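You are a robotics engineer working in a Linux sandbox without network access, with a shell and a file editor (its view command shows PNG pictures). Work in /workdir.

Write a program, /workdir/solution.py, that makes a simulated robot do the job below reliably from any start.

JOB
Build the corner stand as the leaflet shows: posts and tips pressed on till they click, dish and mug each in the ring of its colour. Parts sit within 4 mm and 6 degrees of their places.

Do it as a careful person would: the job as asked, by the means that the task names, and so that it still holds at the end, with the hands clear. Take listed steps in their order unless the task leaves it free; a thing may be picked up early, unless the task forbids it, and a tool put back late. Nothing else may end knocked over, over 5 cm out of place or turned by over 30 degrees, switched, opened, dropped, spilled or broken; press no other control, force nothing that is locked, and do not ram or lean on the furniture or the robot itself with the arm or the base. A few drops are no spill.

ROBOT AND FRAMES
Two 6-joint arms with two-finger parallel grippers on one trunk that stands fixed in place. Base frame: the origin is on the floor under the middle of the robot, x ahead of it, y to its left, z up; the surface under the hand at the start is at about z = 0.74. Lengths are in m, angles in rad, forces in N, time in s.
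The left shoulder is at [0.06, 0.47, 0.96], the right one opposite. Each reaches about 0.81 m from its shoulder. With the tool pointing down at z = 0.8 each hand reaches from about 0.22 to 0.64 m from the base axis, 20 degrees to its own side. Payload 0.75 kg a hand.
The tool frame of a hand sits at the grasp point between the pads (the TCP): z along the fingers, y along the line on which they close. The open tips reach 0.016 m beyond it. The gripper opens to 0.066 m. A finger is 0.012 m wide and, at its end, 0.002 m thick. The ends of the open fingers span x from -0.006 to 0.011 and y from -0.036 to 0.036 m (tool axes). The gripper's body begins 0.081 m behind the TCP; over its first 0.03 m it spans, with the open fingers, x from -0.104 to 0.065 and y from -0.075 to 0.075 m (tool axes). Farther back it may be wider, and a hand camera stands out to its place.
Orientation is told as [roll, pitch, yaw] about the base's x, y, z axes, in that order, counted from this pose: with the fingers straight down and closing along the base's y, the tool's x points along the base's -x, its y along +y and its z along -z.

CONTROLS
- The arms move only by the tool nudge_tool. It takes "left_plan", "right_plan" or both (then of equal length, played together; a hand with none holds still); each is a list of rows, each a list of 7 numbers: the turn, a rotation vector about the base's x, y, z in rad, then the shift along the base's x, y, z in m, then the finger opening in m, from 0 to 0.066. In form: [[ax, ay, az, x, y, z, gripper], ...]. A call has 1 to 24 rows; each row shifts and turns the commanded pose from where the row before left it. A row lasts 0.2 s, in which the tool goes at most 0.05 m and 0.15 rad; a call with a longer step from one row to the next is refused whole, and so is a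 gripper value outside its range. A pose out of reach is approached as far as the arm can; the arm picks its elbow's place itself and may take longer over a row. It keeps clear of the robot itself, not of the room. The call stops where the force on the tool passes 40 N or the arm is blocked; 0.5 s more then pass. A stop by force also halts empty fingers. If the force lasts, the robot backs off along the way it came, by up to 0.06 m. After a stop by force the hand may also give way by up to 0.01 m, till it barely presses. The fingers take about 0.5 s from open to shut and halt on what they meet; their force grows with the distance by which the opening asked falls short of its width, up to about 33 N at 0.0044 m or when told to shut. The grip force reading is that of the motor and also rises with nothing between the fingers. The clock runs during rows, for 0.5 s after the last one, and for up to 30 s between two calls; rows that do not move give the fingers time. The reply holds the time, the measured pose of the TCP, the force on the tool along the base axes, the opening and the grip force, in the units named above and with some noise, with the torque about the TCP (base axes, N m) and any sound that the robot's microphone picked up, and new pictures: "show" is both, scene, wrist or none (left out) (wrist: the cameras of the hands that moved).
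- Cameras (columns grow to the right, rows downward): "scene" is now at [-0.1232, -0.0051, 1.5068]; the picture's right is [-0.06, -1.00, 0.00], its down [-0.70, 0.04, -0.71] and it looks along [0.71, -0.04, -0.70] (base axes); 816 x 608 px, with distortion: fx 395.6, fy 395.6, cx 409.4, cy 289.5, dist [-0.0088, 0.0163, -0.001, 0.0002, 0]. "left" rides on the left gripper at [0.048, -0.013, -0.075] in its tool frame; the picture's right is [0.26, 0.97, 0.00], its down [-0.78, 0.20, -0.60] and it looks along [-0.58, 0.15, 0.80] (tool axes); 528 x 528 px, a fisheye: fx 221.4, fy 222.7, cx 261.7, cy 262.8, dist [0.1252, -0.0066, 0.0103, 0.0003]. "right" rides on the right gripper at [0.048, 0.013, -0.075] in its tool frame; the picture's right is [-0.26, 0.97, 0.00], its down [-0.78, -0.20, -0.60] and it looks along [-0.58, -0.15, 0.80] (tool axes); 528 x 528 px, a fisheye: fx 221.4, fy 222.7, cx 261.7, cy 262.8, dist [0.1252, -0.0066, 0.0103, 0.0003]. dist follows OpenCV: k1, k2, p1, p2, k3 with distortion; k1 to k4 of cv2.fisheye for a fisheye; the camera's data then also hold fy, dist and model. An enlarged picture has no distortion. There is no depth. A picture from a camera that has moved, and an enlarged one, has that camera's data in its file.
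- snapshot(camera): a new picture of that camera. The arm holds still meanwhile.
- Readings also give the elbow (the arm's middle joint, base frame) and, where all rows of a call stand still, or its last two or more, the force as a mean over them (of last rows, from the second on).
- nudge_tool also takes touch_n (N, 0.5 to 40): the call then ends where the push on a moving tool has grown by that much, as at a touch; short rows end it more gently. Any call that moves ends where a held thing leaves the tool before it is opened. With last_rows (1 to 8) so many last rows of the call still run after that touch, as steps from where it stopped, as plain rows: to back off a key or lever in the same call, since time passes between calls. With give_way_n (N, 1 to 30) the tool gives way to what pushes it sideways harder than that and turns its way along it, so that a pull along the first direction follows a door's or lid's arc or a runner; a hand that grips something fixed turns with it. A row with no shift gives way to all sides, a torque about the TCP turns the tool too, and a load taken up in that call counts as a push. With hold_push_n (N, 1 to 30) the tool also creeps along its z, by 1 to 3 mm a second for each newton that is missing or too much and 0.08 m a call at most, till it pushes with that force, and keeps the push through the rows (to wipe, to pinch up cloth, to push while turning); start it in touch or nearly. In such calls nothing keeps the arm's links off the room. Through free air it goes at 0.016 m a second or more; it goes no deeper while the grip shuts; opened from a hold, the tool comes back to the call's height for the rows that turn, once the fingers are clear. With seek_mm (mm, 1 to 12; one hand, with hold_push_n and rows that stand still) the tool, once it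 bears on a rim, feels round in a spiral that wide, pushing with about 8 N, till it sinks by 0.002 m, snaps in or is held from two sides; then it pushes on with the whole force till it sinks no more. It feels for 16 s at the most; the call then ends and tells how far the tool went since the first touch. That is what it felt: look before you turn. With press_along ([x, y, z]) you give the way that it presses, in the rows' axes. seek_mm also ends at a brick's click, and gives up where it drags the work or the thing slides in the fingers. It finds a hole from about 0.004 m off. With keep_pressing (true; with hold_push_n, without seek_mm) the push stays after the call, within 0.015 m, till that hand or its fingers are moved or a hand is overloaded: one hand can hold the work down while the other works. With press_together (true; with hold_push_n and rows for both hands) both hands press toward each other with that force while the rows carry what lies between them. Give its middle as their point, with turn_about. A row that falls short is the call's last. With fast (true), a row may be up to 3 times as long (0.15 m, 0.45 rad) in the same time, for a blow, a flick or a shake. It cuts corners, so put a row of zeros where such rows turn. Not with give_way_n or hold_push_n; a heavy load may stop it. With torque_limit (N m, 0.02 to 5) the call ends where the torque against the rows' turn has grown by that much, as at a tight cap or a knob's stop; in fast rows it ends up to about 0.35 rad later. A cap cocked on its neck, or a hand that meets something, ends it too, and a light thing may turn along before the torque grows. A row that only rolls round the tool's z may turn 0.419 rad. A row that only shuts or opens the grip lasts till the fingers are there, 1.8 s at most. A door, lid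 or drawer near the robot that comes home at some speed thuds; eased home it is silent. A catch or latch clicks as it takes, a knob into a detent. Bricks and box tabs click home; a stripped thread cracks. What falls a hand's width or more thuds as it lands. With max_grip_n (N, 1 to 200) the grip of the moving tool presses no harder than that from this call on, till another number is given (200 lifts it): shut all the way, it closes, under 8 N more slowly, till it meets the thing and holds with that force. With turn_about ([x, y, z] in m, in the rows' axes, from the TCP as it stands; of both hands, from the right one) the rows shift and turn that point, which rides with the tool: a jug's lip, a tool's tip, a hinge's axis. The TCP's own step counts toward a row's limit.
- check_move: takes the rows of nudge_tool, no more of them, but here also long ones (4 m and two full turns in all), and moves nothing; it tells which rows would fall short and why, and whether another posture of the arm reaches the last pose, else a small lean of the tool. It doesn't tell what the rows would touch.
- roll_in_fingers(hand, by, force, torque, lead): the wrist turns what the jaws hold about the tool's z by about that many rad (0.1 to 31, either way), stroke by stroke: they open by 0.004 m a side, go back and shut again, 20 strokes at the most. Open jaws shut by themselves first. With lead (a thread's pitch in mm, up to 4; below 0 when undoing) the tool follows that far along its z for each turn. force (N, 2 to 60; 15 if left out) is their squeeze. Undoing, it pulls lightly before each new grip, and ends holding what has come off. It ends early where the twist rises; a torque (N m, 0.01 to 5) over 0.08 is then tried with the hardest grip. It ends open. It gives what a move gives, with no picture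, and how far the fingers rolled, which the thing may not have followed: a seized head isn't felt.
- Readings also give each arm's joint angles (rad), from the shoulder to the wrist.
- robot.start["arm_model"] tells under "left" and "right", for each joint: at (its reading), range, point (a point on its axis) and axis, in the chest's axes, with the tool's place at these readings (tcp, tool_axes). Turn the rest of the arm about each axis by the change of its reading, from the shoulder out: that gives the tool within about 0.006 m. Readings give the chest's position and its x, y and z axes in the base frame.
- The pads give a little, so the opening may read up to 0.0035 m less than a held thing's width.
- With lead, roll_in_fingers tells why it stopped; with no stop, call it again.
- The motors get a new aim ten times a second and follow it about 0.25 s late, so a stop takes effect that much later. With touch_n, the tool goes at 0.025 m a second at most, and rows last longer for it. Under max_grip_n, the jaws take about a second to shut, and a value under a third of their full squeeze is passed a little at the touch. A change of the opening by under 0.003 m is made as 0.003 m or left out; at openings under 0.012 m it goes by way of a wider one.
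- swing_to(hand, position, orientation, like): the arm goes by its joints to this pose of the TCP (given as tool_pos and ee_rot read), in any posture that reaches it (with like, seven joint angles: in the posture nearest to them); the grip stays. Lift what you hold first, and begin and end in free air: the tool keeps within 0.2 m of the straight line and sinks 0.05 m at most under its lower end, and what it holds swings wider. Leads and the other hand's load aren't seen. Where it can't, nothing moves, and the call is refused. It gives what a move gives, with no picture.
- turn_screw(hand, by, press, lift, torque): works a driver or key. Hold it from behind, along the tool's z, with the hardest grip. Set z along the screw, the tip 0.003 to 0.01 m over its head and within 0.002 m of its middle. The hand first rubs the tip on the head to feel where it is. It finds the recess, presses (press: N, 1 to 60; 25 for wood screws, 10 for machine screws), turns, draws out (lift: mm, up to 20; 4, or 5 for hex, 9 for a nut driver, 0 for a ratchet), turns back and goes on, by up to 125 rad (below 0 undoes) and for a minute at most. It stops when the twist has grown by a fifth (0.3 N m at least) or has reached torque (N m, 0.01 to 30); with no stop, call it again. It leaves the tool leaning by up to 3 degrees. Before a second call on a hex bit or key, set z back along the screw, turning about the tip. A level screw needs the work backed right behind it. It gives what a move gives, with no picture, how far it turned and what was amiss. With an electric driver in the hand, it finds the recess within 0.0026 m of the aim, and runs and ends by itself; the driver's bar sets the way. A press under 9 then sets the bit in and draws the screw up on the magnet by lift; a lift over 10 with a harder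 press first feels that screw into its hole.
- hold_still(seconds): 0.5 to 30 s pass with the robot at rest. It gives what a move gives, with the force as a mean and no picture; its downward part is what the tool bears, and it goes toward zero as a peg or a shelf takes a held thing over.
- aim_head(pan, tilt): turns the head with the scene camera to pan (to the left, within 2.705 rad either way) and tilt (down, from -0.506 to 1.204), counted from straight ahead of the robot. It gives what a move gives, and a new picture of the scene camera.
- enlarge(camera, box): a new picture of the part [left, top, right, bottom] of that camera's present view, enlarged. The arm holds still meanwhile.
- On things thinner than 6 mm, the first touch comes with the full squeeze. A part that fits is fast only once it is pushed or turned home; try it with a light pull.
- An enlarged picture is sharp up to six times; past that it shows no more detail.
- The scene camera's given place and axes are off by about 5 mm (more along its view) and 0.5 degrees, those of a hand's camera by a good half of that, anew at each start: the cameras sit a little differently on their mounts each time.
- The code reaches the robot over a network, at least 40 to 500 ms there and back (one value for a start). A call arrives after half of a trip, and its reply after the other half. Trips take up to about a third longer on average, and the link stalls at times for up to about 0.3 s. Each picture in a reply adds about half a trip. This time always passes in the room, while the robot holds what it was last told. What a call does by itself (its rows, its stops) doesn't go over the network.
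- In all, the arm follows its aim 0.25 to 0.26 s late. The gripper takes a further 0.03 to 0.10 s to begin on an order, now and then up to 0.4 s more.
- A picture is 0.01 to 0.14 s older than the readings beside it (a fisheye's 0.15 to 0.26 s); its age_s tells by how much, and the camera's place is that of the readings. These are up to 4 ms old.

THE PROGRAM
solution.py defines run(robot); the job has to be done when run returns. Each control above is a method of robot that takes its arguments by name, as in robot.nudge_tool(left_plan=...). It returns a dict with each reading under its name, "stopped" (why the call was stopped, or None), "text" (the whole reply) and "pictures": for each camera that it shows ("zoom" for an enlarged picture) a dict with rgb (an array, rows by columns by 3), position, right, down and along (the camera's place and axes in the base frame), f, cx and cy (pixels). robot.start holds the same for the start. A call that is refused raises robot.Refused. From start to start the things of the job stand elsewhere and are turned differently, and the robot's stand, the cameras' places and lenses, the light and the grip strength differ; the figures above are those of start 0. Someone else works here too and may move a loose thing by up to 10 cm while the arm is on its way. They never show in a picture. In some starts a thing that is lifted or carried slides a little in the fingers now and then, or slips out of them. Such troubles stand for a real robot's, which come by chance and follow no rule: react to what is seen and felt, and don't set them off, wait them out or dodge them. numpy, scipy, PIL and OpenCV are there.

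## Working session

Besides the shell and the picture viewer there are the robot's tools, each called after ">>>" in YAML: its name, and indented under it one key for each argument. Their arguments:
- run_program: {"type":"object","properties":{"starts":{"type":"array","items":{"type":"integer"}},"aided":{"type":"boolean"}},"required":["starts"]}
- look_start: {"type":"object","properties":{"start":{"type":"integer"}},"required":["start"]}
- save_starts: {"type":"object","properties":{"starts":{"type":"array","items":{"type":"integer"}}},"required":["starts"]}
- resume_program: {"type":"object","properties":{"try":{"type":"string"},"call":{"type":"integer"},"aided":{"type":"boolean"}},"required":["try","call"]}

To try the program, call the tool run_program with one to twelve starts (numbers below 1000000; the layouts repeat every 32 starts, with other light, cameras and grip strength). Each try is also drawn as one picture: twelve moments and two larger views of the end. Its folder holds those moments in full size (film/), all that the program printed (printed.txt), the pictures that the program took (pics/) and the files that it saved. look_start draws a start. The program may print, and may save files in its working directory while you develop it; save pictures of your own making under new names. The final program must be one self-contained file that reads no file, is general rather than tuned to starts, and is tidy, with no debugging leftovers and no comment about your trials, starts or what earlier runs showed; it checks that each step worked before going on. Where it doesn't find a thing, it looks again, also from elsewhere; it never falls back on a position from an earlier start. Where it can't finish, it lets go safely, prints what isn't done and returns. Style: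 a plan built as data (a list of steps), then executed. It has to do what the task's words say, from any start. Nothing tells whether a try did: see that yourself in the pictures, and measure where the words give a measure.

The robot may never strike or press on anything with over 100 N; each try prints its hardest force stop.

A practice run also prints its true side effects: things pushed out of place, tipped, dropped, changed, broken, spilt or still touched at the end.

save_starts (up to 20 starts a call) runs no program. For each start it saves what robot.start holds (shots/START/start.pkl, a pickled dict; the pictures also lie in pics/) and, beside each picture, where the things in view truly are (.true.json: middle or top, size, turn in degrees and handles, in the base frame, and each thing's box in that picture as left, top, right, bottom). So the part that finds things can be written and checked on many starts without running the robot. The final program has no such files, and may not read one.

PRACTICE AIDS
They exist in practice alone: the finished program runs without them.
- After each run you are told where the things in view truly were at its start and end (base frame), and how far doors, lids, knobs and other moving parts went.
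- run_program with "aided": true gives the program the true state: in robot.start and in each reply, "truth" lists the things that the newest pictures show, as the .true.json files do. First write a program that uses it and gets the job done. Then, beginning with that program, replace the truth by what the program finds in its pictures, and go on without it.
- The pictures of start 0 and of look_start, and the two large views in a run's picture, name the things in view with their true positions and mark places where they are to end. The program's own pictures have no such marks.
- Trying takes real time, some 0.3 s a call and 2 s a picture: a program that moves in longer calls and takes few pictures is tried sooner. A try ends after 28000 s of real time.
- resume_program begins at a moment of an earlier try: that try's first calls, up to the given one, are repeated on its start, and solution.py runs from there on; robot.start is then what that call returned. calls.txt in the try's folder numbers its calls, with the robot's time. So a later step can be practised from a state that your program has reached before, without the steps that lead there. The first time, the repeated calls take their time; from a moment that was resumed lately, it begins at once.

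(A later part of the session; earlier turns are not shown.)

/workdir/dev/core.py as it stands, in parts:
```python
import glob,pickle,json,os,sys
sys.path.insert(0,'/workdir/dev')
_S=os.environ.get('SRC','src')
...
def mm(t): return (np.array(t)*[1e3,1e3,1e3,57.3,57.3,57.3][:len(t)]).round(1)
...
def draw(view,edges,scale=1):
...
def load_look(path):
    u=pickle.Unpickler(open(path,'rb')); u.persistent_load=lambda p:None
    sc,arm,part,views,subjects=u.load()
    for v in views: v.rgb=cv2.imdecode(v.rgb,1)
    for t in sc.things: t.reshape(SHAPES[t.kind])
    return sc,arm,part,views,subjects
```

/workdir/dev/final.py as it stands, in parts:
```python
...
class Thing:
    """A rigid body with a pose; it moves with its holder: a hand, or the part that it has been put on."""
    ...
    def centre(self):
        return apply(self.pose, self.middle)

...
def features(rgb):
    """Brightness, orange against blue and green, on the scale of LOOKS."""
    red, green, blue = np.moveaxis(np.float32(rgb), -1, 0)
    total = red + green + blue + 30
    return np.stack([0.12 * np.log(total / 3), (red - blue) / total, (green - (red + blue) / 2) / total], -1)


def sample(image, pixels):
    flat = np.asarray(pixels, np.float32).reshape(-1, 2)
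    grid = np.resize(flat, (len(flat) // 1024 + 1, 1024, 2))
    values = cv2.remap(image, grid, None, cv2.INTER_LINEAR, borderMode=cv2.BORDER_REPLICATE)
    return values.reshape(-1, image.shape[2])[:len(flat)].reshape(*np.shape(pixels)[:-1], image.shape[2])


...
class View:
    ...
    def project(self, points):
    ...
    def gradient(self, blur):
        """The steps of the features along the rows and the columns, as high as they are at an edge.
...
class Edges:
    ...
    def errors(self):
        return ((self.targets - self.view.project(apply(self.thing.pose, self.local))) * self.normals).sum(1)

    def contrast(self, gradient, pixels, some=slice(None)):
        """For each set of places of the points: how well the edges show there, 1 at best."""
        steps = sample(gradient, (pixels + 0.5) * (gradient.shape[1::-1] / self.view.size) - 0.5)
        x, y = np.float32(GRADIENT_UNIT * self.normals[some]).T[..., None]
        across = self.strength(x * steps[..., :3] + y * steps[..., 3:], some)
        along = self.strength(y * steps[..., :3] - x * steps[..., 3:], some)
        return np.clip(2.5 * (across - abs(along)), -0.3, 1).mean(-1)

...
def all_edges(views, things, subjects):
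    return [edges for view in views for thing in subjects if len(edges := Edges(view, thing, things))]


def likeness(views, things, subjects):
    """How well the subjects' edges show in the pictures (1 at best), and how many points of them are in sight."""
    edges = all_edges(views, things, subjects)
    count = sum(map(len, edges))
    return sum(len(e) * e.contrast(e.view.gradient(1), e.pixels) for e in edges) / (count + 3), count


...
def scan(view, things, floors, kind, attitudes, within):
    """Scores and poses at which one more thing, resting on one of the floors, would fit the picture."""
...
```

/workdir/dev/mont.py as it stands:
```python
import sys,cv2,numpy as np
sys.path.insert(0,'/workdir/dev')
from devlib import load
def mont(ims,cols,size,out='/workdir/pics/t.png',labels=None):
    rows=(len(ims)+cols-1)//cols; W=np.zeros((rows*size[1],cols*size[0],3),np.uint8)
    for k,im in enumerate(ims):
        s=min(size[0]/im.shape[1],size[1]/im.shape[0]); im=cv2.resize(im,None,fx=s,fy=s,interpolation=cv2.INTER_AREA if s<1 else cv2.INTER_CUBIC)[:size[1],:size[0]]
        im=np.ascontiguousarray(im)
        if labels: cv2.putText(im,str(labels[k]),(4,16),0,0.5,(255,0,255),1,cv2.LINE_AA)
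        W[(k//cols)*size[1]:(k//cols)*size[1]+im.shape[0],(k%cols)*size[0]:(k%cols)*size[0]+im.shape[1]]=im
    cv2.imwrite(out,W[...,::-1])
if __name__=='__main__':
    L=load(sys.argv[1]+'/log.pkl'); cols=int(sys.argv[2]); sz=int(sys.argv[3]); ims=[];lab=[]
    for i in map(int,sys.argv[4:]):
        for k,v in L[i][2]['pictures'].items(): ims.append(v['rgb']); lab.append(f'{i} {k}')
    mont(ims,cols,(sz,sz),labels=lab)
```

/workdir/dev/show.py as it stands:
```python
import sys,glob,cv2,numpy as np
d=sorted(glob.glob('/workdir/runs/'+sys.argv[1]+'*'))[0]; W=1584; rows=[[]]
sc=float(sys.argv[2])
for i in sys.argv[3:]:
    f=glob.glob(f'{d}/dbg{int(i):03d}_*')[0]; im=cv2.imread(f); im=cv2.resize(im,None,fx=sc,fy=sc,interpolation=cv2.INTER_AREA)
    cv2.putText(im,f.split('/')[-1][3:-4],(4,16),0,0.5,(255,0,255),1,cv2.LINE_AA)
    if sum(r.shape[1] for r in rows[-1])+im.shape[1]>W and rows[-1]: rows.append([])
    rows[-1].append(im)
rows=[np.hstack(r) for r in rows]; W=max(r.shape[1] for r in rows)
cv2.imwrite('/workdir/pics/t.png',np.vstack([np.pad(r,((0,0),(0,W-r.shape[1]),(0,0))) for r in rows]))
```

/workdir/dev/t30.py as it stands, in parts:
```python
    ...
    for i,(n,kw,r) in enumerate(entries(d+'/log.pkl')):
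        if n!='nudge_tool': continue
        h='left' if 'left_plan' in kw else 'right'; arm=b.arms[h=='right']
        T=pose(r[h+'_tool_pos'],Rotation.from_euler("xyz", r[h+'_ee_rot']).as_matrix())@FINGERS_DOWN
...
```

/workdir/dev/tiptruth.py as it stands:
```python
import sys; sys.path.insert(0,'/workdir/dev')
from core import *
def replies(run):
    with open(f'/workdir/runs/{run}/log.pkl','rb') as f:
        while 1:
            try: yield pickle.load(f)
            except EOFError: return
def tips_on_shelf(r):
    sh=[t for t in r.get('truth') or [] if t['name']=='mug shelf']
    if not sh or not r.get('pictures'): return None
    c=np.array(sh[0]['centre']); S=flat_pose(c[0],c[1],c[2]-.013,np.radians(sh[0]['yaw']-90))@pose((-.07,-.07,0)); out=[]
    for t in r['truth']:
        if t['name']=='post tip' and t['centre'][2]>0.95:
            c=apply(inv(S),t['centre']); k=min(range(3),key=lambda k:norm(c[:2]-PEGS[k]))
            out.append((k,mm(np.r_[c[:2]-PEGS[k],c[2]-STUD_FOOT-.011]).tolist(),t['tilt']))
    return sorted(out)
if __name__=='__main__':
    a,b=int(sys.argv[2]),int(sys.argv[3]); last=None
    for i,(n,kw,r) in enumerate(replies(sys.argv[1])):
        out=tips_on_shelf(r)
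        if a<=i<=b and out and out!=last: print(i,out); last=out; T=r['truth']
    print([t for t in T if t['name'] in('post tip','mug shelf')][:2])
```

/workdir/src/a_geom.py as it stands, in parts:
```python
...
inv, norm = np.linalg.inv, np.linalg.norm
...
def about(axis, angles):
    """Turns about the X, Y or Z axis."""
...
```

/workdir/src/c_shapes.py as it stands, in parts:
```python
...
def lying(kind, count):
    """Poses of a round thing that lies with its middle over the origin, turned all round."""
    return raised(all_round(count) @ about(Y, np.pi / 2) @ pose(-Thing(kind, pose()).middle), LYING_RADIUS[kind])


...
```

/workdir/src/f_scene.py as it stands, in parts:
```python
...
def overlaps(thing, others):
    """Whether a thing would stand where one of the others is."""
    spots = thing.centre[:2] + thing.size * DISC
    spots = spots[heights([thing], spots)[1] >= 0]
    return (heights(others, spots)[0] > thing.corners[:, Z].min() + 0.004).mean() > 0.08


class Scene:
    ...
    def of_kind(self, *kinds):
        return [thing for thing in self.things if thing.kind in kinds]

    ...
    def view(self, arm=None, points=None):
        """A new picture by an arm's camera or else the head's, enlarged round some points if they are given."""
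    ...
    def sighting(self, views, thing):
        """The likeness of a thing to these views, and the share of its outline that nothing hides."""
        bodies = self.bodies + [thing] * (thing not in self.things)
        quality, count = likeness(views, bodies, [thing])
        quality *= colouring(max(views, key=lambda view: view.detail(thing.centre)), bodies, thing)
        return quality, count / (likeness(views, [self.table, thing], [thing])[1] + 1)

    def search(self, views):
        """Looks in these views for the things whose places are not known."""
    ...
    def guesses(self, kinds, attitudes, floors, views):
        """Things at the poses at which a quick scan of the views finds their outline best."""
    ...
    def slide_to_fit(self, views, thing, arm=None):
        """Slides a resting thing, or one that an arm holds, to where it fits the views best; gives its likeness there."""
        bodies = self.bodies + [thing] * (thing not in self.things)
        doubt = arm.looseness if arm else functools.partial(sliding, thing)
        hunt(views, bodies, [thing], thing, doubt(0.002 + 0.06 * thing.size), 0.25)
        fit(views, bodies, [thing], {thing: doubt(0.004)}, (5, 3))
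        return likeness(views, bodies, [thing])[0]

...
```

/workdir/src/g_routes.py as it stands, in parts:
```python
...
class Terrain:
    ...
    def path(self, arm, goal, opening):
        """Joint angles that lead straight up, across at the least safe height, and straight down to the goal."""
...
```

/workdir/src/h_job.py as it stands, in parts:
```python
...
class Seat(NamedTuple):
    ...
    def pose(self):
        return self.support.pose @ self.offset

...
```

View /workdir/pics/t.png

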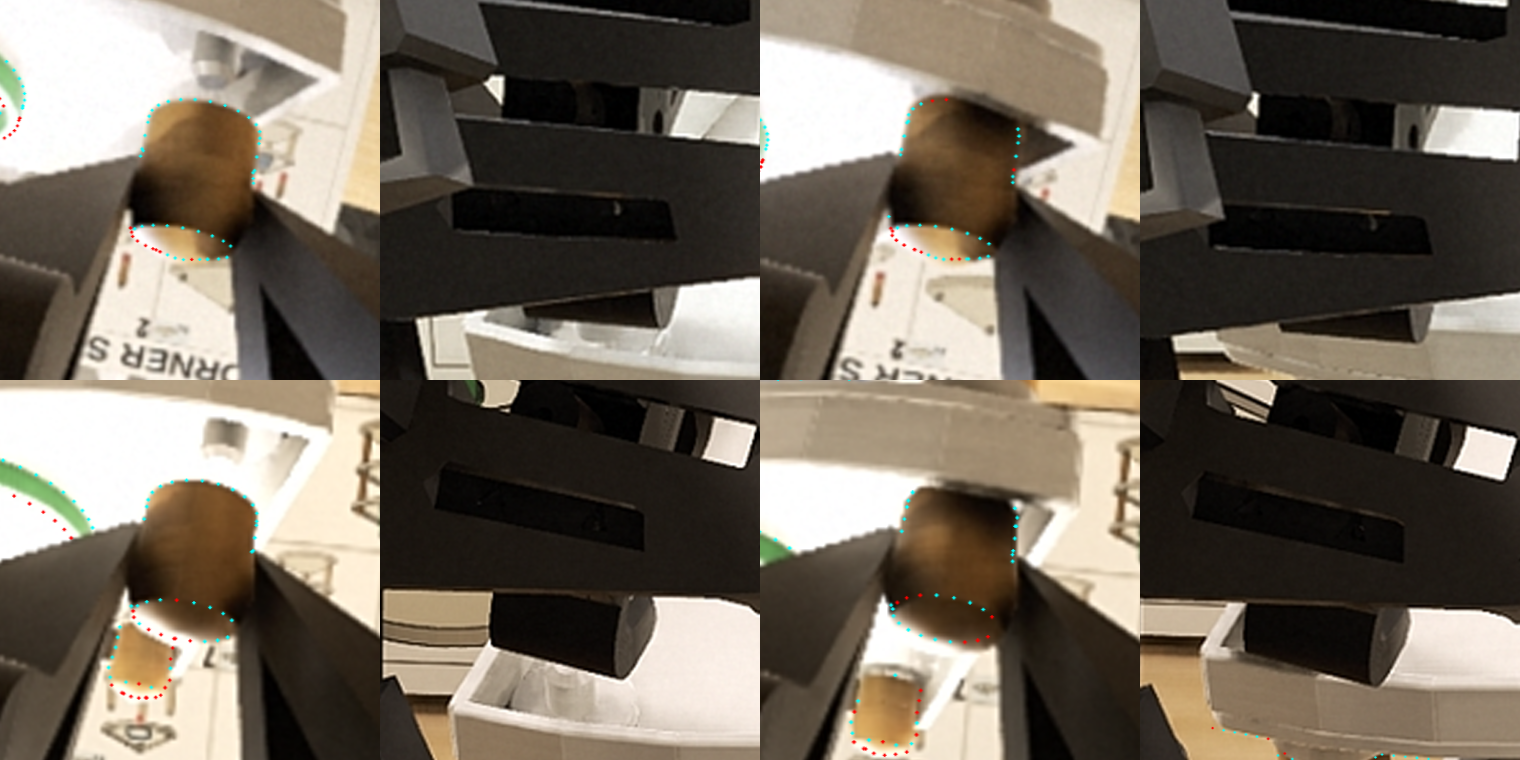

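```bash
cd /workdir; awk '$1>=50 && $1<=170' runs/035_start29/dev.log | grep -v "press \(3\|5\|10\|13\|15\|20\|24\|28\)" | cut -c1-175; awk '$1>=405 && $1<=500' runs/035_start29/dev.log | grep -v "press " | cut -c1-175
```

```text
 53  340   grasp miss [-0.   0.8 -1.3  0.5  0.4 -0.1]
 55  344  deliver seat [0.471 0.162 0.76 ] gap 16.6 [-0.89 -0.52  1.    0.69  1.42 -2.11]
 60  359   look#7 q [0.84 0.74] hand [ 2.   1.4 -0.   0.5 -0.2  0.1]  inhand [-2.1 -0.1  0.4 -0.2 -0.9 -0.3] err [ 0.6 -0.   0.4] tilt 5
 64  367   look#8 q [0.83 0.71] hand [ 0.2  0.1 -0.4 -0.  -0.1  0.1]  inhand [-0.2 -0.   0.2  0.1 -0.1 -0.1] err [0.6 1.3 0.6] tilt 1
 68  375   look#9 q [0.83 0.69] hand [ 0.   0.2 -0.1  0.1 -0.   0. ]  inhand [ 0.2 -0.1 -0.1  0.   0.1 -0. ] err [ 0.9  0.5 -0.5] tilt 1
 70  379   hover [ 0.1  0.  15.5  0.  -0.2 -0.1]
 72  383   press 1.5 [ 0.   0.2 -0.9 -0.1 -0.1  0.1] F [-0.2  0.   1.5]
 75  388   look#10 q [0.82 0.72] hand [-0.1  0.2 -0.   0.  -0.   0.1]  inhand [-0.3  1.1  0.2 -0.8 -0.2  0.7] err [ 0.8  1.3 -0.1] tilt 2
 75  388   down [-0.1  0.7  1.9  0.7  0.6 -0.4]
 78  396   press 8.0 [-0.2  0.4 -1.3  0.1 -0.2 -0.1] F [-1.   1.1 12.9]
 82  405   press 18.0 [-1.7 -0.5 -9.6 -0.5  0.4  0.3] F [ 1.  -0.4 16.5]
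 85  410   look#11 q [0.75 0.7 ] hand [ 0.2  0.2  0.  -0.  -0.  -0. ]  inhand [-9.6 -0.9  5.4 -0.1 -6.8 -2.2] err [ 3.4  4.9 -7.4] tilt 3
 85  410   down [ 4.8  8.2 -6.1  4.2 -4.7  1.9]
 85  410  deliver seat [0.472 0.162 0.76 ] gap 16.6 [-0.86 -0.57  1.05  0.58  1.33 -2.03]
 89  420   look#12 q [0.86 0.78] hand [ 0.3 -0.5  0.2  0.   0.  -0.2]  inhand [  1.7  -1.2 -12.1   0.9   5.1  -0.3] err [ 0.9 -0.3  0.1] tilt 4
 93  429   look#13 q [0.84 0.76] hand [-0.1  0.1 -0.2 -0.  -0.1  0. ]  inhand [-0.1 -0.   0.1  0.  -0.1 -0. ] err [ 0.3 -0.2  0.8] tilt 1
 97  436   look#14 q [0.83 0.74] hand [-0.1  0.2 -0.1  0.1 -0.1  0. ]  inhand [-0.1 -0.   0.1 -0.  -0.1  0. ] err [1.1 0.3 0.3] tilt 1
100  442   hover [-0.3  0.3 15.2  0.2 -0.  -0. ]
102  447   press 1.5 [ 0.3 -0.4 -0.5 -0.  -0.2 -0. ] F [ 1.7 -2.1  5.5]
105  452   look#15 q [0.79 0.76] hand [ 0.   0.1 -0.1 -0.   0.   0. ]  inhand [ 0.2 -0.  -0.4 -0.   0.2  0. ] err [0.1 0.5 0.9] tilt 1
105  452   down [ 0.1  0.3  1.9  0.3 -0.1 -0.1]
108  459   press 8.0 [ 0.6  0.2 -0.8 -0.2  0.   0.1] F [-1.3  3.7 12.9]
112  467   press 18.0 [-0.9  0.9 -8.3 -0.1  0.2 -0. ] F [ 4.3 -2.5 15.3]
115  472   look#16 q [0.78 0.71] hand [-0.   0.1  0.3 -0.  -0.   0.1]  inhand [-5.6 -0.6 -5.7  0.1  0.6 -1.7] err [ 1.4  0.6 -0. ] tilt 1
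115  472   down [-0.3  1.1  1.  -1.3 -0.4  1.3]
116  475   press 0 [ 0.3 -0.3  1.1 -0.  -0.   0.1] F [-1.6  2.7  0.3]
118  479  PUSH post left cost 0.7 lean 1.18 [-0.97 -0.39  0.87  0.97  1.7  -0.58]
122  490   look#17 q [0.58 0.04] hand [-0.  -0.4 -0.1  0.3 -0.3  0.1]  part [ 0.8 -0.7 -3.1] err [  4.9 -48.8 -69.8] tilt 70
122  490 PRINT Trouble: the left camera does not show the things near it where expected
132  507 recheck post q0.02 share1.02
132  541 ROUTE post on the x left cost 1.1 lean 0.60 w18 [ 0.417 -0.105  0.745] [-0.98 -0.42  0.77 -0.15  0.63  0.11]
136  570   look#18 q [0.91 0.86] hand [-0.4 -1.1  0.   0.3  0.   0.1]  part [ 0.3  0.2 -0. ] err [-1.1 -0.6 -0. ] tilt 0
139  574   look#19 q [0.86 0.87] hand [-0.  -0.  -0.2  0.  -0.   0. ]  part [ 0.1 -0.2  0. ] err [-1.  -0.8  0. ] tilt 0
141  577   grasp miss [-0.2 -0.1  1.1 -0.1 -0.2 -0.2]
143  582  deliver seat [0.471 0.162 0.76 ] gap 16.6 [-0.84 -0.59  1.05  0.54  1.32 -2.03]
147  593   look#20 q [0.87 0.72] hand [ 0.4 -0.4 -0.6  0.1 -0.1 -0.1]  inhand [-2.7 -0.4  0.4  0.8 -1.4  0.4] err [ 1.  -0.4  0.3] tilt 5
151  601   look#21 q [0.88 0.71] hand [-0.1 -0.2  0.1 -0.  -0.  -0.1]  inhand [-0.2  0.2  0.5 -0.1 -0.6  0.1] err [ 0.3 -0.9  0.2] tilt 1
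155  608   look#22 q [0.87 0.73] hand [-0.1 -0.1  0.1  0.  -0.   0.1]  inhand [-0.1 -0.   0.2 -0.1 -0.3  0. ] err [ 0.9 -0.7  0.6] tilt 0
160  617   hover [-0.8  1.3 15.5  0.5  0.2 -0.1]
162  621   press 1.5 [ 0.3 -0.1 -1.  -0.   0.  -0. ] F [-0.3  0.4  0.6]
165  626   look#23 q [0.9  0.77] hand [ 0.  -0.   0.2 -0.  -0.1 -0.1]  inhand [ 0.1  0.1  0.  -0.   0.   0. ] err [ 0.  -1.  -0.1] tilt 0
165  626   down [-0.2 -0.   1.9  0.4  0.1 -0.1]
166  629    heard snap
167  630   press 0 [-0.4  0.1  0.1 -0.  -0.   0.1] F [-2.5  2.6 -2.3]
169  635 ROUTE post on the x right cost 1.7 lean 0.60 w18 [ 0.482 -0.161  0.745] [ 0.43 -0.7   1.32  0.75  0.92 -1.68]
405 1156   look#60 q [0.78 0.79] hand [ 0.1  0.1  0.1  0.  -0.  -0. ]  inhand [-0.  -0.2 -0.   0.1 -0.2 -0.1] err [ 0.5 -0.3 -0.4] tilt 0
408 1162   hover [ 0.2  0.6 16.1  0.4 -0.3  0. ]
413 1174   look#61 q [0.8  0.76] hand [ 0.2  0.1 -0.2 -0.   0.   0.1]  inhand [-0.2 -0.2  0.4  0.1 -0.4 -0.1] err [ 0.6 -0.4 -1. ] tilt 1
413 1174   down [ 0.4  0.   1.   0.3 -0.6  0.4]
420 1196    heard snap
444 1398 found post 0.28 [0.447 0.3   0.754] axis [-0.2  1.  -0. ] [ 5.2 -1.6 -0.3]
448 1426   look#62 q [0.92 1.  ] hand [-0.4 -0.4 -0.5 -0.5  0.1  0.1] 
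448 1446 found post 0.46 [0.446 0.302 0.758] axis [-0.2  1.   0. ] [ 4.2 -0.3  4.4]
451 1462   look#63 q [0.87 1.  ] hand [ 0.3 -0.5 -0.4  0.1  0.  -0.1] 
457 1478   look#64 q [0.91 1.  ] hand [-0.3 -1.  -0.3 -0.3 -0.1 -0.1] 
460 1484   look#65 q [0.85 1.  ] hand [ 0.4 -0.1  0.4 -0.2  0.3 -0.1] 
460 1491 PRINT Trouble: no arm can take a post to its seat
469 1512 found post 0.23 [ 0.433 -0.051  0.787] axis [ 0. -0.  1.] [ -52.4 -106.5  -20. ]
469 1538 found post 0.44 [ 0.267 -0.147  0.75 ] axis [0. 1. 0.] [-217.6 -202.4  -57.5]
469 1541 ROUTE post on the x right cost 4.7 lean 0.56 w18 [ 0.267 -0.194  0.749] [ 1.15 -0.52  1.18 -0.25  1.47 -0.31]
474 1570 ways [ 0.13 -0.03]
474 1570   look#66 q [0.76 0.11] hand [-0.4 -1.5 -0.7 -0.3 -0.   0. ]  part [ 1.5  1.7 -6.5] err [-217.9 -199.4  -66.9] tilt 0
474 1570 PRINT Trouble: the right camera does not show the post where expected
483 1588 found post 0.23 [ 0.432 -0.051  0.787] axis [ 0. -0.  1.] [ -52.9 -106.2  -20. ]
483 1613 found post 0.47 [0.454 0.19  0.753] axis [1.  0.1 0. ] [  11.6 -112.3   -0.9]
483 1618 PRINT Trouble: no arm can take a post to its seat
490 1644 found post 0.23 [0.42  0.181 0.787] axis [ 0. -0.  1.] [ 62.1  37.8 -20. ]
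490 1674 found post 0.44 [ 0.266 -0.169  0.75 ] axis [ 0.  1. -0.] [-218.9 -224.3  -57. ]
490 1679 ROUTE post on the x right cost 12.3 lean 0.03 w18 [ 0.264 -0.216  0.751] [ 0.96 -0.88  1.77  0.06  0.72  2.53]
495 1703 ways [0.35 0.36]
495 1704   look#67 q [0.59 0.38] hand [-1.4 -2.2 -0.  -0.2  0.4 -0. ]  part [19.7 -7.  -2.4] err [-204.  -229.4  -59.7] tilt 0
499 1708 ways [0.12 0.15]
499 1709   look#68 q [0.66 0.14] hand [ 0.4 -1.  -0.2  0.1 -0.2  0.4]  part [-17.4   6.6  -3.2] err [-219.9 -222.9  -63.3] tilt 0
499 1709 PRINT Trouble: the right camera does not show the post where expected
```

View /workdir/runs/035_start29/film.png

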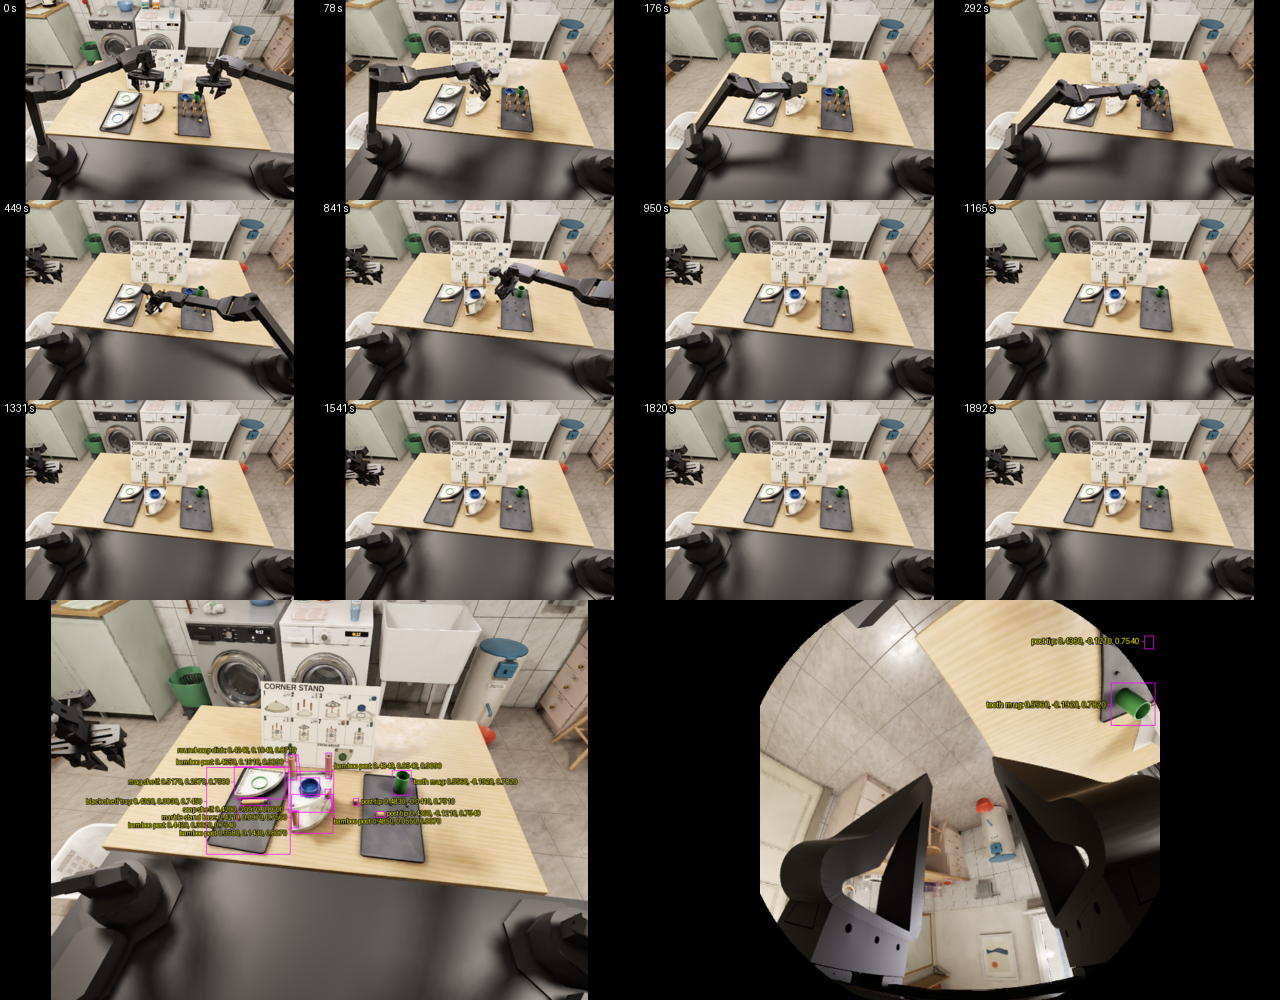

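```bash
cd /workdir; python3 dev/show.py 035_start29 0.75 10 11 16 17; sed -n 113,124p runs/035_start29/calls.txt | cut -c1-200; python3 - <<'E'
import sys; sys.path.insert(0,'/workdir/dev')
from core import *
from tiptruth import replies
for i,(n,kw,r) in enumerate(replies('035_start29')):
    if 104<=i<=122 and n=='nudge_tool': print(i,len(kw['left_plan']),kw['left_plan'][-1][-1],r['left_tool_pos'],r['left_ee_rot'],r['left_finger_gap'],r['left_gripper_force'],r['left_ft_force'])
    if i>122: break
E
```

```text
113 212.7 s nudge_tool
114 212.9 s snapshot
115 213.4 s enlarge
116 215.6 s nudge_tool
117 217.0 s nudge_tool
118 219.5 s nudge_tool
119 224.5 s nudge_tool
120 225.4 s nudge_tool
121 225.6 s snapshot
122 226.1 s enlarge
123 227.8 s nudge_tool
124 228.9 s nudge_tool
106 3 0.0 [0.462, 0.1689, 0.8142] [0.051, -0.679, 0.936] 0.0166 26.8 [2.8, -4.2, 10.5]
107 3 0.0 [0.4621, 0.1689, 0.814] [0.049, -0.679, 0.934] 0.0166 27.0 [0.2, 1.0, 11.2]
108 3 0.0 [0.4623, 0.1691, 0.8141] [0.047, -0.67, 0.946] 0.0166 26.9 [-1.3, 3.7, 12.9]
109 3 0.0 [0.4617, 0.1694, 0.8131] [0.044, -0.669, 0.953] 0.0166 26.8 [2.8, -3.0, 15.1]
110 3 0.0 [0.4614, 0.1695, 0.8128] [0.045, -0.67, 0.951] 0.0166 26.7 [1.0, -0.7, 14.8]
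111 3 0.0 [0.4613, 0.1696, 0.8108] [0.045, -0.668, 0.948] 0.0166 27.1 [2.2, -2.5, 15.0]
112 3 0.0 [0.4607, 0.1699, 0.8066] [0.051, -0.67, 0.942] 0.0167 27.0 [4.3, -2.5, 15.3]
113 1 0.0 [0.4607, 0.1701, 0.8058] [0.052, -0.67, 0.942] 0.0167 27.2 [4.5, -2.9, 16.0]
116 3 0.0 [0.461, 0.1698, 0.8069] [0.052, -0.67, 0.944] 0.0167 27.1 [-1.6, 2.7, 0.3]
117 1 0.036699999999999997 [0.4612, 0.1695, 0.8054] [0.049, -0.672, 0.937] 0.0367 0.0 [1.5, -2.6, 0.8]
118 9 0.036699999999999997 [0.4617, 0.1697, 0.8607] [0.068, -0.674, 0.916] 0.0367 0.1 [1.3, -0.4, -2.2]
119 19 0.0 [0.4648, 0.1726, 0.8851] [1.08, 0.031, -0.567] 0.0086 27.4 [0.3, 0.0, 0.7]
120 1 0.0 [0.4647, 0.1727, 0.8848] [1.08, 0.031, -0.567] 0.0086 27.1 [0.6, -1.4, -0.1]
```

View /workdir/pics/t.png

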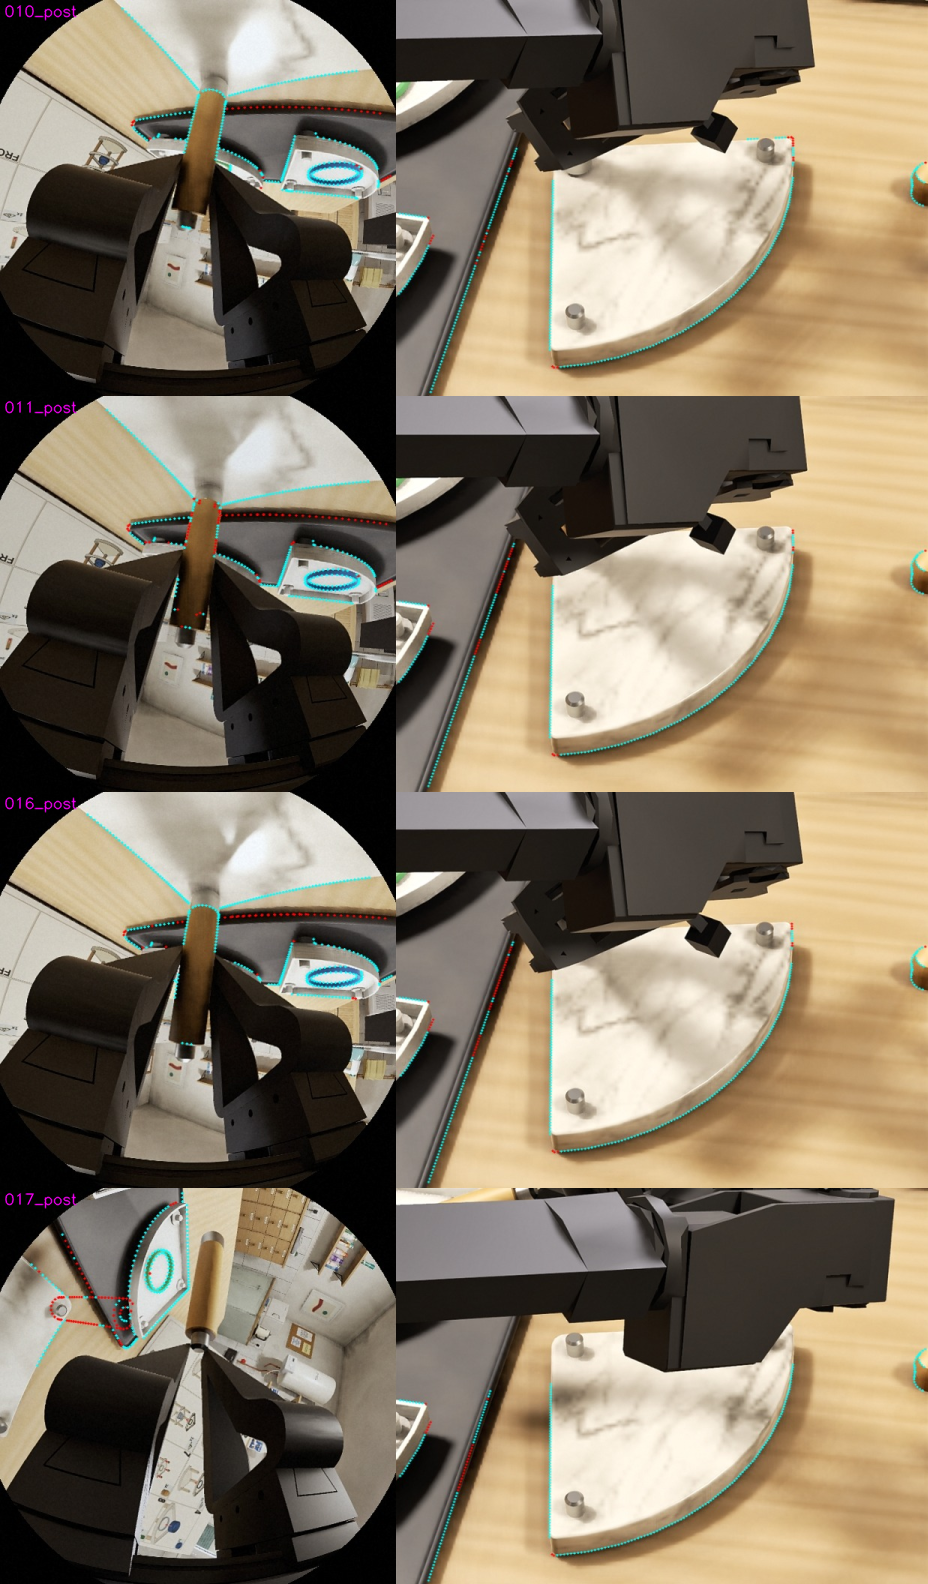

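```bash
cd /workdir; for d in runs/02[4-9]* runs/03[25]*; do grep -n "left the tool\|heard thud" $d/dev.log | grep -v PRINT | while read l; do n=${l%%:*}; echo "$(basename $d) $(echo $l | cut -c1-70) <- $(head -$n $d/dev.log | grep 'ROUTE' | tail -1 | cut -c1-40) / $(head -$n $d/dev.log | grep -E 'deliver|hover|look#|grasp miss|PUSH' | tail -1 | cut -c1-30)"; done; done; python3 dev/show.py 035_start29 1 62 63 66
```

```text
024_start31 35: 56 222 heard thud <-  30  155 ROUTE post on the x right cost  /  55  218  deliver seat [0.496 
024_start31 36: 56 222 STOPPED stopped in row 10 (right hand): the held thing left <-  30  155 ROUTE post on the x right cost  /  55  218  deliver seat [0.496 
025_start2 210:488 1088 STOPPED stopped in row 5 (left hand): the held thing left <- 473 1065 ROUTE mug shelf on the x left c / 486 1086   grasp miss [ 0.5  0
025_start2 293:689 1506 STOPPED stopped in row 6 (right hand): the held thing lef <- 675 1484 ROUTE tip on the x right cost 2 / 687 1503   grasp miss [-0.6  0
032_start20 85:170 556 STOPPED stopped in row 6 (left hand): the held thing left t <- 157  536 ROUTE soap shelf on the x left  / 168  553   grasp miss [ 0.3  0
032_start20 108:233 698 heard thud <- 216  655 ROUTE dish on the x right cost  / 232  689  deliver stop [0.348 
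032_start20 109:233 698 STOPPED stopped in row 22 (right hand): the held thing lef <- 216  655 ROUTE dish on the x right cost  / 232  689  deliver stop [0.348 
035_start26 173:386 1039 STOPPED stopped in row 6 (left hand): the held thing left <- 368 1001 ROUTE mug shelf on the x left c / 385 1036  deliver seat [0.572 
035_start26 286:621 1650 heard thud, thud, thud, thud <- 576 1512 ROUTE tip on the x left cost 1. / 619 1633   look#89 q [0.54 0.4
035_start29 226:522 1843 heard thud, thud, thud <- 508 1792 ROUTE tip(aside) on the x left  / 521 1837  deliver stop [0.41  
035_start29 227:522 1843 STOPPED stopped in row 7 (left hand): the held thing left <- 508 1792 ROUTE tip(aside) on the x left  / 521 1837  deliver stop [0.41  grep: runs/027_start12/dev.log: No such file or directory
grep: runs/028_start12/dev.log: No such file or directory
```

View /workdir/pics/t.png

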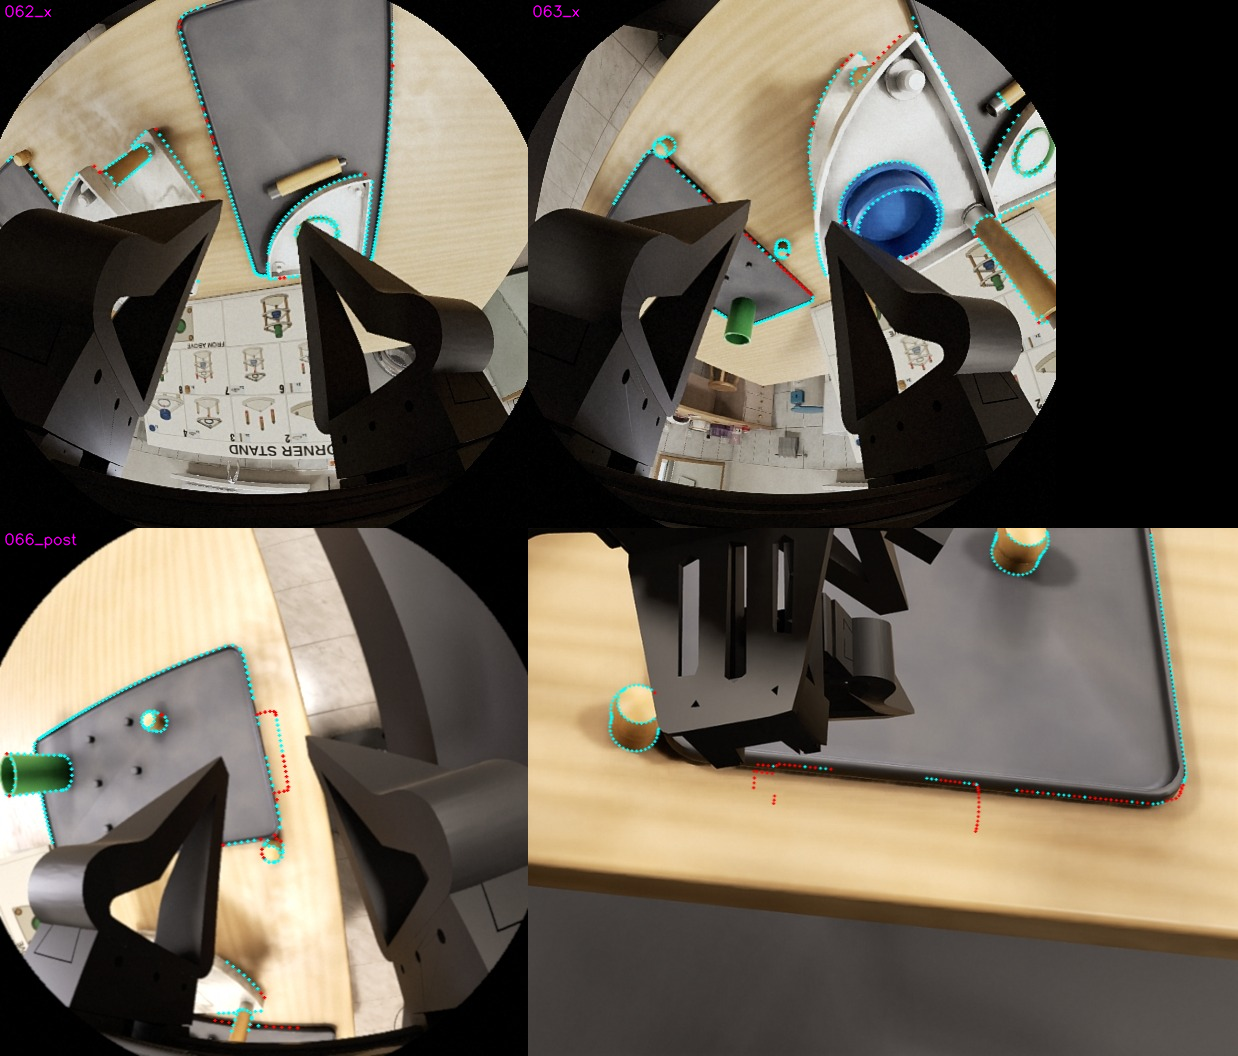

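```bash
cd /workdir; cat > dev/t32.py <<'E'
import sys; sys.path.insert(0,'/workdir/dev')
from core import *
import core
sc,arm,part,views,subjects=load_look('runs/035_start29/look062.pk')
ims=[]
def show(t,tag):
    b=sc.bodies+[t]; print(tag,t.centre.round(3),t.pose[:3,2].round(2),'like',np.round(likeness(views,b,[t]),2),'sight',np.round(sc.sighting(views,t),2),'overlaps',overlaps(t,sc.of_kind(*PARTS)))
    E=all_edges(views,b,[t]); [e.search(3) for e in E]; v=views[0]; x,y=(v.project(t.centre)*5).astype(int)
    ims.append(draw(v,E,5)[y-150:y+150,x-260:x+260])
for yaw in (102,-78):
    t=Thing('post',pose((0.442,0.302,0.745))@about(Z,np.radians(yaw))@lying('post',1)[0]); show(t,'true%d'%yaw); sc.slide_to_fit(views,t); show(t,' fit')
g=sc.guesses(('post',),lying('post',32),sc.of_kind('table','tray'),views)
for t in g[:8]:
    c=t.centre.round(3); a=t.pose[:3,2].round(2); sc.slide_to_fit(views,t); print(c,a,'->',t.centre.round(3),t.pose[:3,2].round(2),np.round(sc.sighting(views,t),2),overlaps(t,sc.of_kind(*PARTS)))
cv2.imwrite('pics/t.png',np.vstack([np.hstack(ims[:2]),np.hstack(ims[2:])])[...,::-1])
E
python3 dev/t32.py
```

```text
true102 [0.442 0.302 0.754] [-0.21  0.98  0.  ] like [ 0.06 44.  ] sight [0.05 1.1 ] overlaps False
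 fit [0.445 0.301 0.761] [-0.23  0.97  0.1 ] like [ 0.51 56.  ] sight [0.48 1.17] overlaps False
true-78 [0.442 0.302 0.754] [ 0.21 -0.98  0.  ] like [ 0.07 46.  ] sight [0.06 1.12] overlaps False
 fit [0.444 0.303 0.762] [ 0.17 -0.98  0.05] like [ 0.5 46. ] sight [0.47 1.1 ] overlaps False
[ 0.306 -0.062  0.749] [0.98 0.2  0.  ] -> [ 0.321 -0.067  0.749] [1.   0.09 0.03] [0.11 0.79] False
[0.341 0.416 0.749] [ 0.92 -0.38  0.  ] -> [0.343 0.405 0.743] [ 0.88 -0.47 -0.07] [0.   0.53] True
[ 0.334 -0.06   0.749] [0.98 0.2  0.  ] -> [ 0.341 -0.071  0.75 ] [1.   0.02 0.02] [0.08 0.53] False
[ 0.334 -0.06   0.749] [-1.  0.  0.] -> [ 0.34  -0.068  0.753] [-1.   -0.01 -0.  ] [0.07 0.59] False
[0.317 0.414 0.749] [ 0.92 -0.38  0.  ] -> [0.315 0.395 0.75 ] [ 0.89 -0.46 -0.01] [-0.   1.2] False
[ 0.343 -0.063  0.749] [-0.71 -0.71  0.  ] -> [ 0.325 -0.046  0.745] [-0.93 -0.37 -0.08] [0.07 0.52] True
[ 0.306 -0.062  0.749] [-1.  0.  0.] -> [ 0.318 -0.069  0.751] [-1.   -0.01 -0.01] [0.07 0.77] False
[0.767 0.683 0.749] [-1.  0.  0.] -> [0.771 0.705 0.756] [-0.99  0.12 -0.02] [0.   0.91] False
```

View /workdir/pics/t.png

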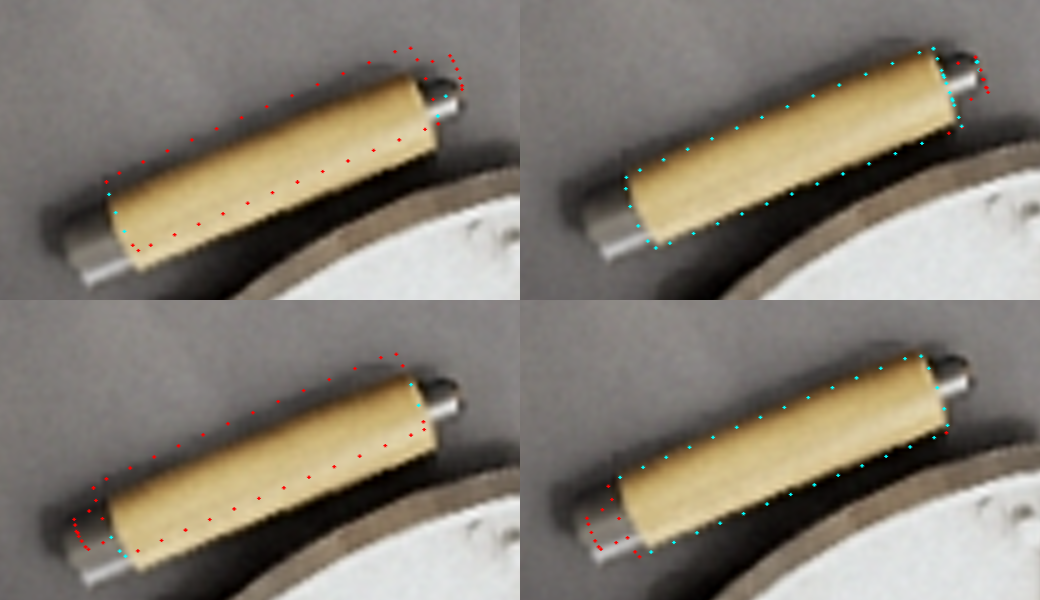

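```bash
cd /workdir; cat > /tmp/t.py <<'E'
import sys; sys.path.insert(0,'/workdir/dev')
from core import *
sc,arm,part,views,subjects=load_look('runs/035_start29/look062.pk')
t=Thing('post',pose((0.442,0.302,0.745))@about(Z,np.radians(102))@lying('post',1)[0]); sc.slide_to_fit(views,t)
e,=all_edges(views,sc.bodies+[t],[t]); g=e.view.gradient(1); e.search(3)
for k in range(len(e)):
    print(mm(e.local[k]),e.change[k].round(2),e.wooden[k],'c %.2f'%e.contrast(g,e.pixels[k:k+1],slice(k,k+1)),'err %.1f'%e.errors()[k] if e.found[k] else '') if k%2==0 else 0
v=views[0]; c=v.project(t.centre); print(features(sample(v.rgb,c+np.arange(-14,15,2)[:,None]*[0.35,0.93])).round(2))
s=scan(v,sc.bodies,sc.of_kind('table','tray'),'post',lying('post',32),sc.in_work_area)
s.sort(key=lambda g:-g[0]); print([(round(float(a),2)) for a,f in s[:5]], [(i,round(float(a),2)) for i,(a,f) in enumerate(s) if norm(Thing('post',f).centre-t.centre)<0.02][:5])
E
python3 /tmp/t.py
```

```text
[ 4.   0.  92.5] [ 0.   -0.24 -0.02] False c -0.13 err -0.8
[ 0.   4.  92.5] [-0.01  0.26  0.02] False c 0.08 
[-3.5  2.  92.5] [0.   0.24 0.02] False c -0.04 
[-3.5 -2.  92.5] [0.   0.24 0.02] False c -0.07 
[ 2.  -3.5 92.5] [ 0.   -0.24 -0.02] False c -0.09 
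[ 0.   9.  12.3] [ 0.   -0.3  -0.02] False c 1.00 err -1.3
[-7.8  4.5 12.3] [ 0.   -0.3  -0.02] False c 0.23 err -1.0
[-7.8 -4.5 12.3] [ 0.   -0.3  -0.02] False c 0.31 err -1.2
[ 0.  4. 85.] [0.06 0.06 0.  ] False c 1.00 err 0.2
[-3.5  2.  85. ] [0.06 0.06 0.  ] False c 1.00 err 0.2
[-3.5 -2.  85. ] [0.06 0.06 0.  ] False c 1.00 err 0.4
[ 4.5  7.8 85. ] [-0.05 -0.32 -0.02] False c 0.17 err -0.3
[-4.5  7.8 85. ] [0.05 0.32 0.02] False c 0.60 err 0.3
[-9.  0. 85.] [0.06 0.06 0.  ] False c 1.00 err 0.4
[-4.5 -7.8 85. ] [0.05 0.32 0.02] False c 0.02 err 1.8
[ 2.1  8.7 15.3] [0.05 0.32 0.02] False c 0.97 err 0.8
[ 2.1  8.7 27.4] [0.05 0.32 0.02] False c 0.96 err 0.3
[ 2.1  8.7 39.6] [0.05 0.32 0.02] False c 0.91 err 0.8
[ 2.1  8.7 51.7] [0.05 0.32 0.02] False c 1.00 err 0.7
[ 2.1  8.7 63.8] [0.05 0.32 0.02] False c 0.96 err 0.2
[ 2.1  8.7 75.9] [0.05 0.32 0.02] False c 1.00 err 0.7
[-2.8 -8.6 15.3] [-0.05 -0.32 -0.02] False c 0.53 err -0.7
[-2.8 -8.6 27.4] [-0.05 -0.32 -0.02] False c 0.64 err -0.8
[-2.8 -8.6 39.6] [-0.05 -0.32 -0.02] False c 0.28 err -0.3
[-2.8 -8.6 51.7] [-0.05 -0.32 -0.02] False c 0.47 err -0.3
[-2.8 -8.6 63.8] [-0.05 -0.32 -0.02] False c 0.54 err -0.8
[-2.8 -8.6 75.9] [-0.05 -0.32 -0.02] False c 0.96 err -0.7
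[ 1.   3.9 88.8] [-0.01  0.26  0.02] False c -0.07 
[[ 0.56  0.02 -0.  ]
 [ 0.52  0.02 -0.  ]
 [ 0.5   0.09  0.  ]
 [ 0.54  0.23  0.01]
 [ 0.6   0.21  0.03]
 [ 0.62  0.17  0.03]
 [ 0.63  0.14  0.03]
 [ 0.63  0.12  0.03]
 [ 0.63  0.12  0.02]
 [ 0.64  0.1   0.02]
 [ 0.63  0.11  0.02]
 [ 0.41  0.29  0.04]
 [ 0.38  0.07  0.02]
 [ 0.39  0.07 -0.01]
 [ 0.38  0.08 -0.01]]
[0.61, 0.59, 0.59, 0.59, 0.56] [(101, 0.44), (114, 0.43), (242, 0.39), (861, 0.33), (922, 0.32)]
```

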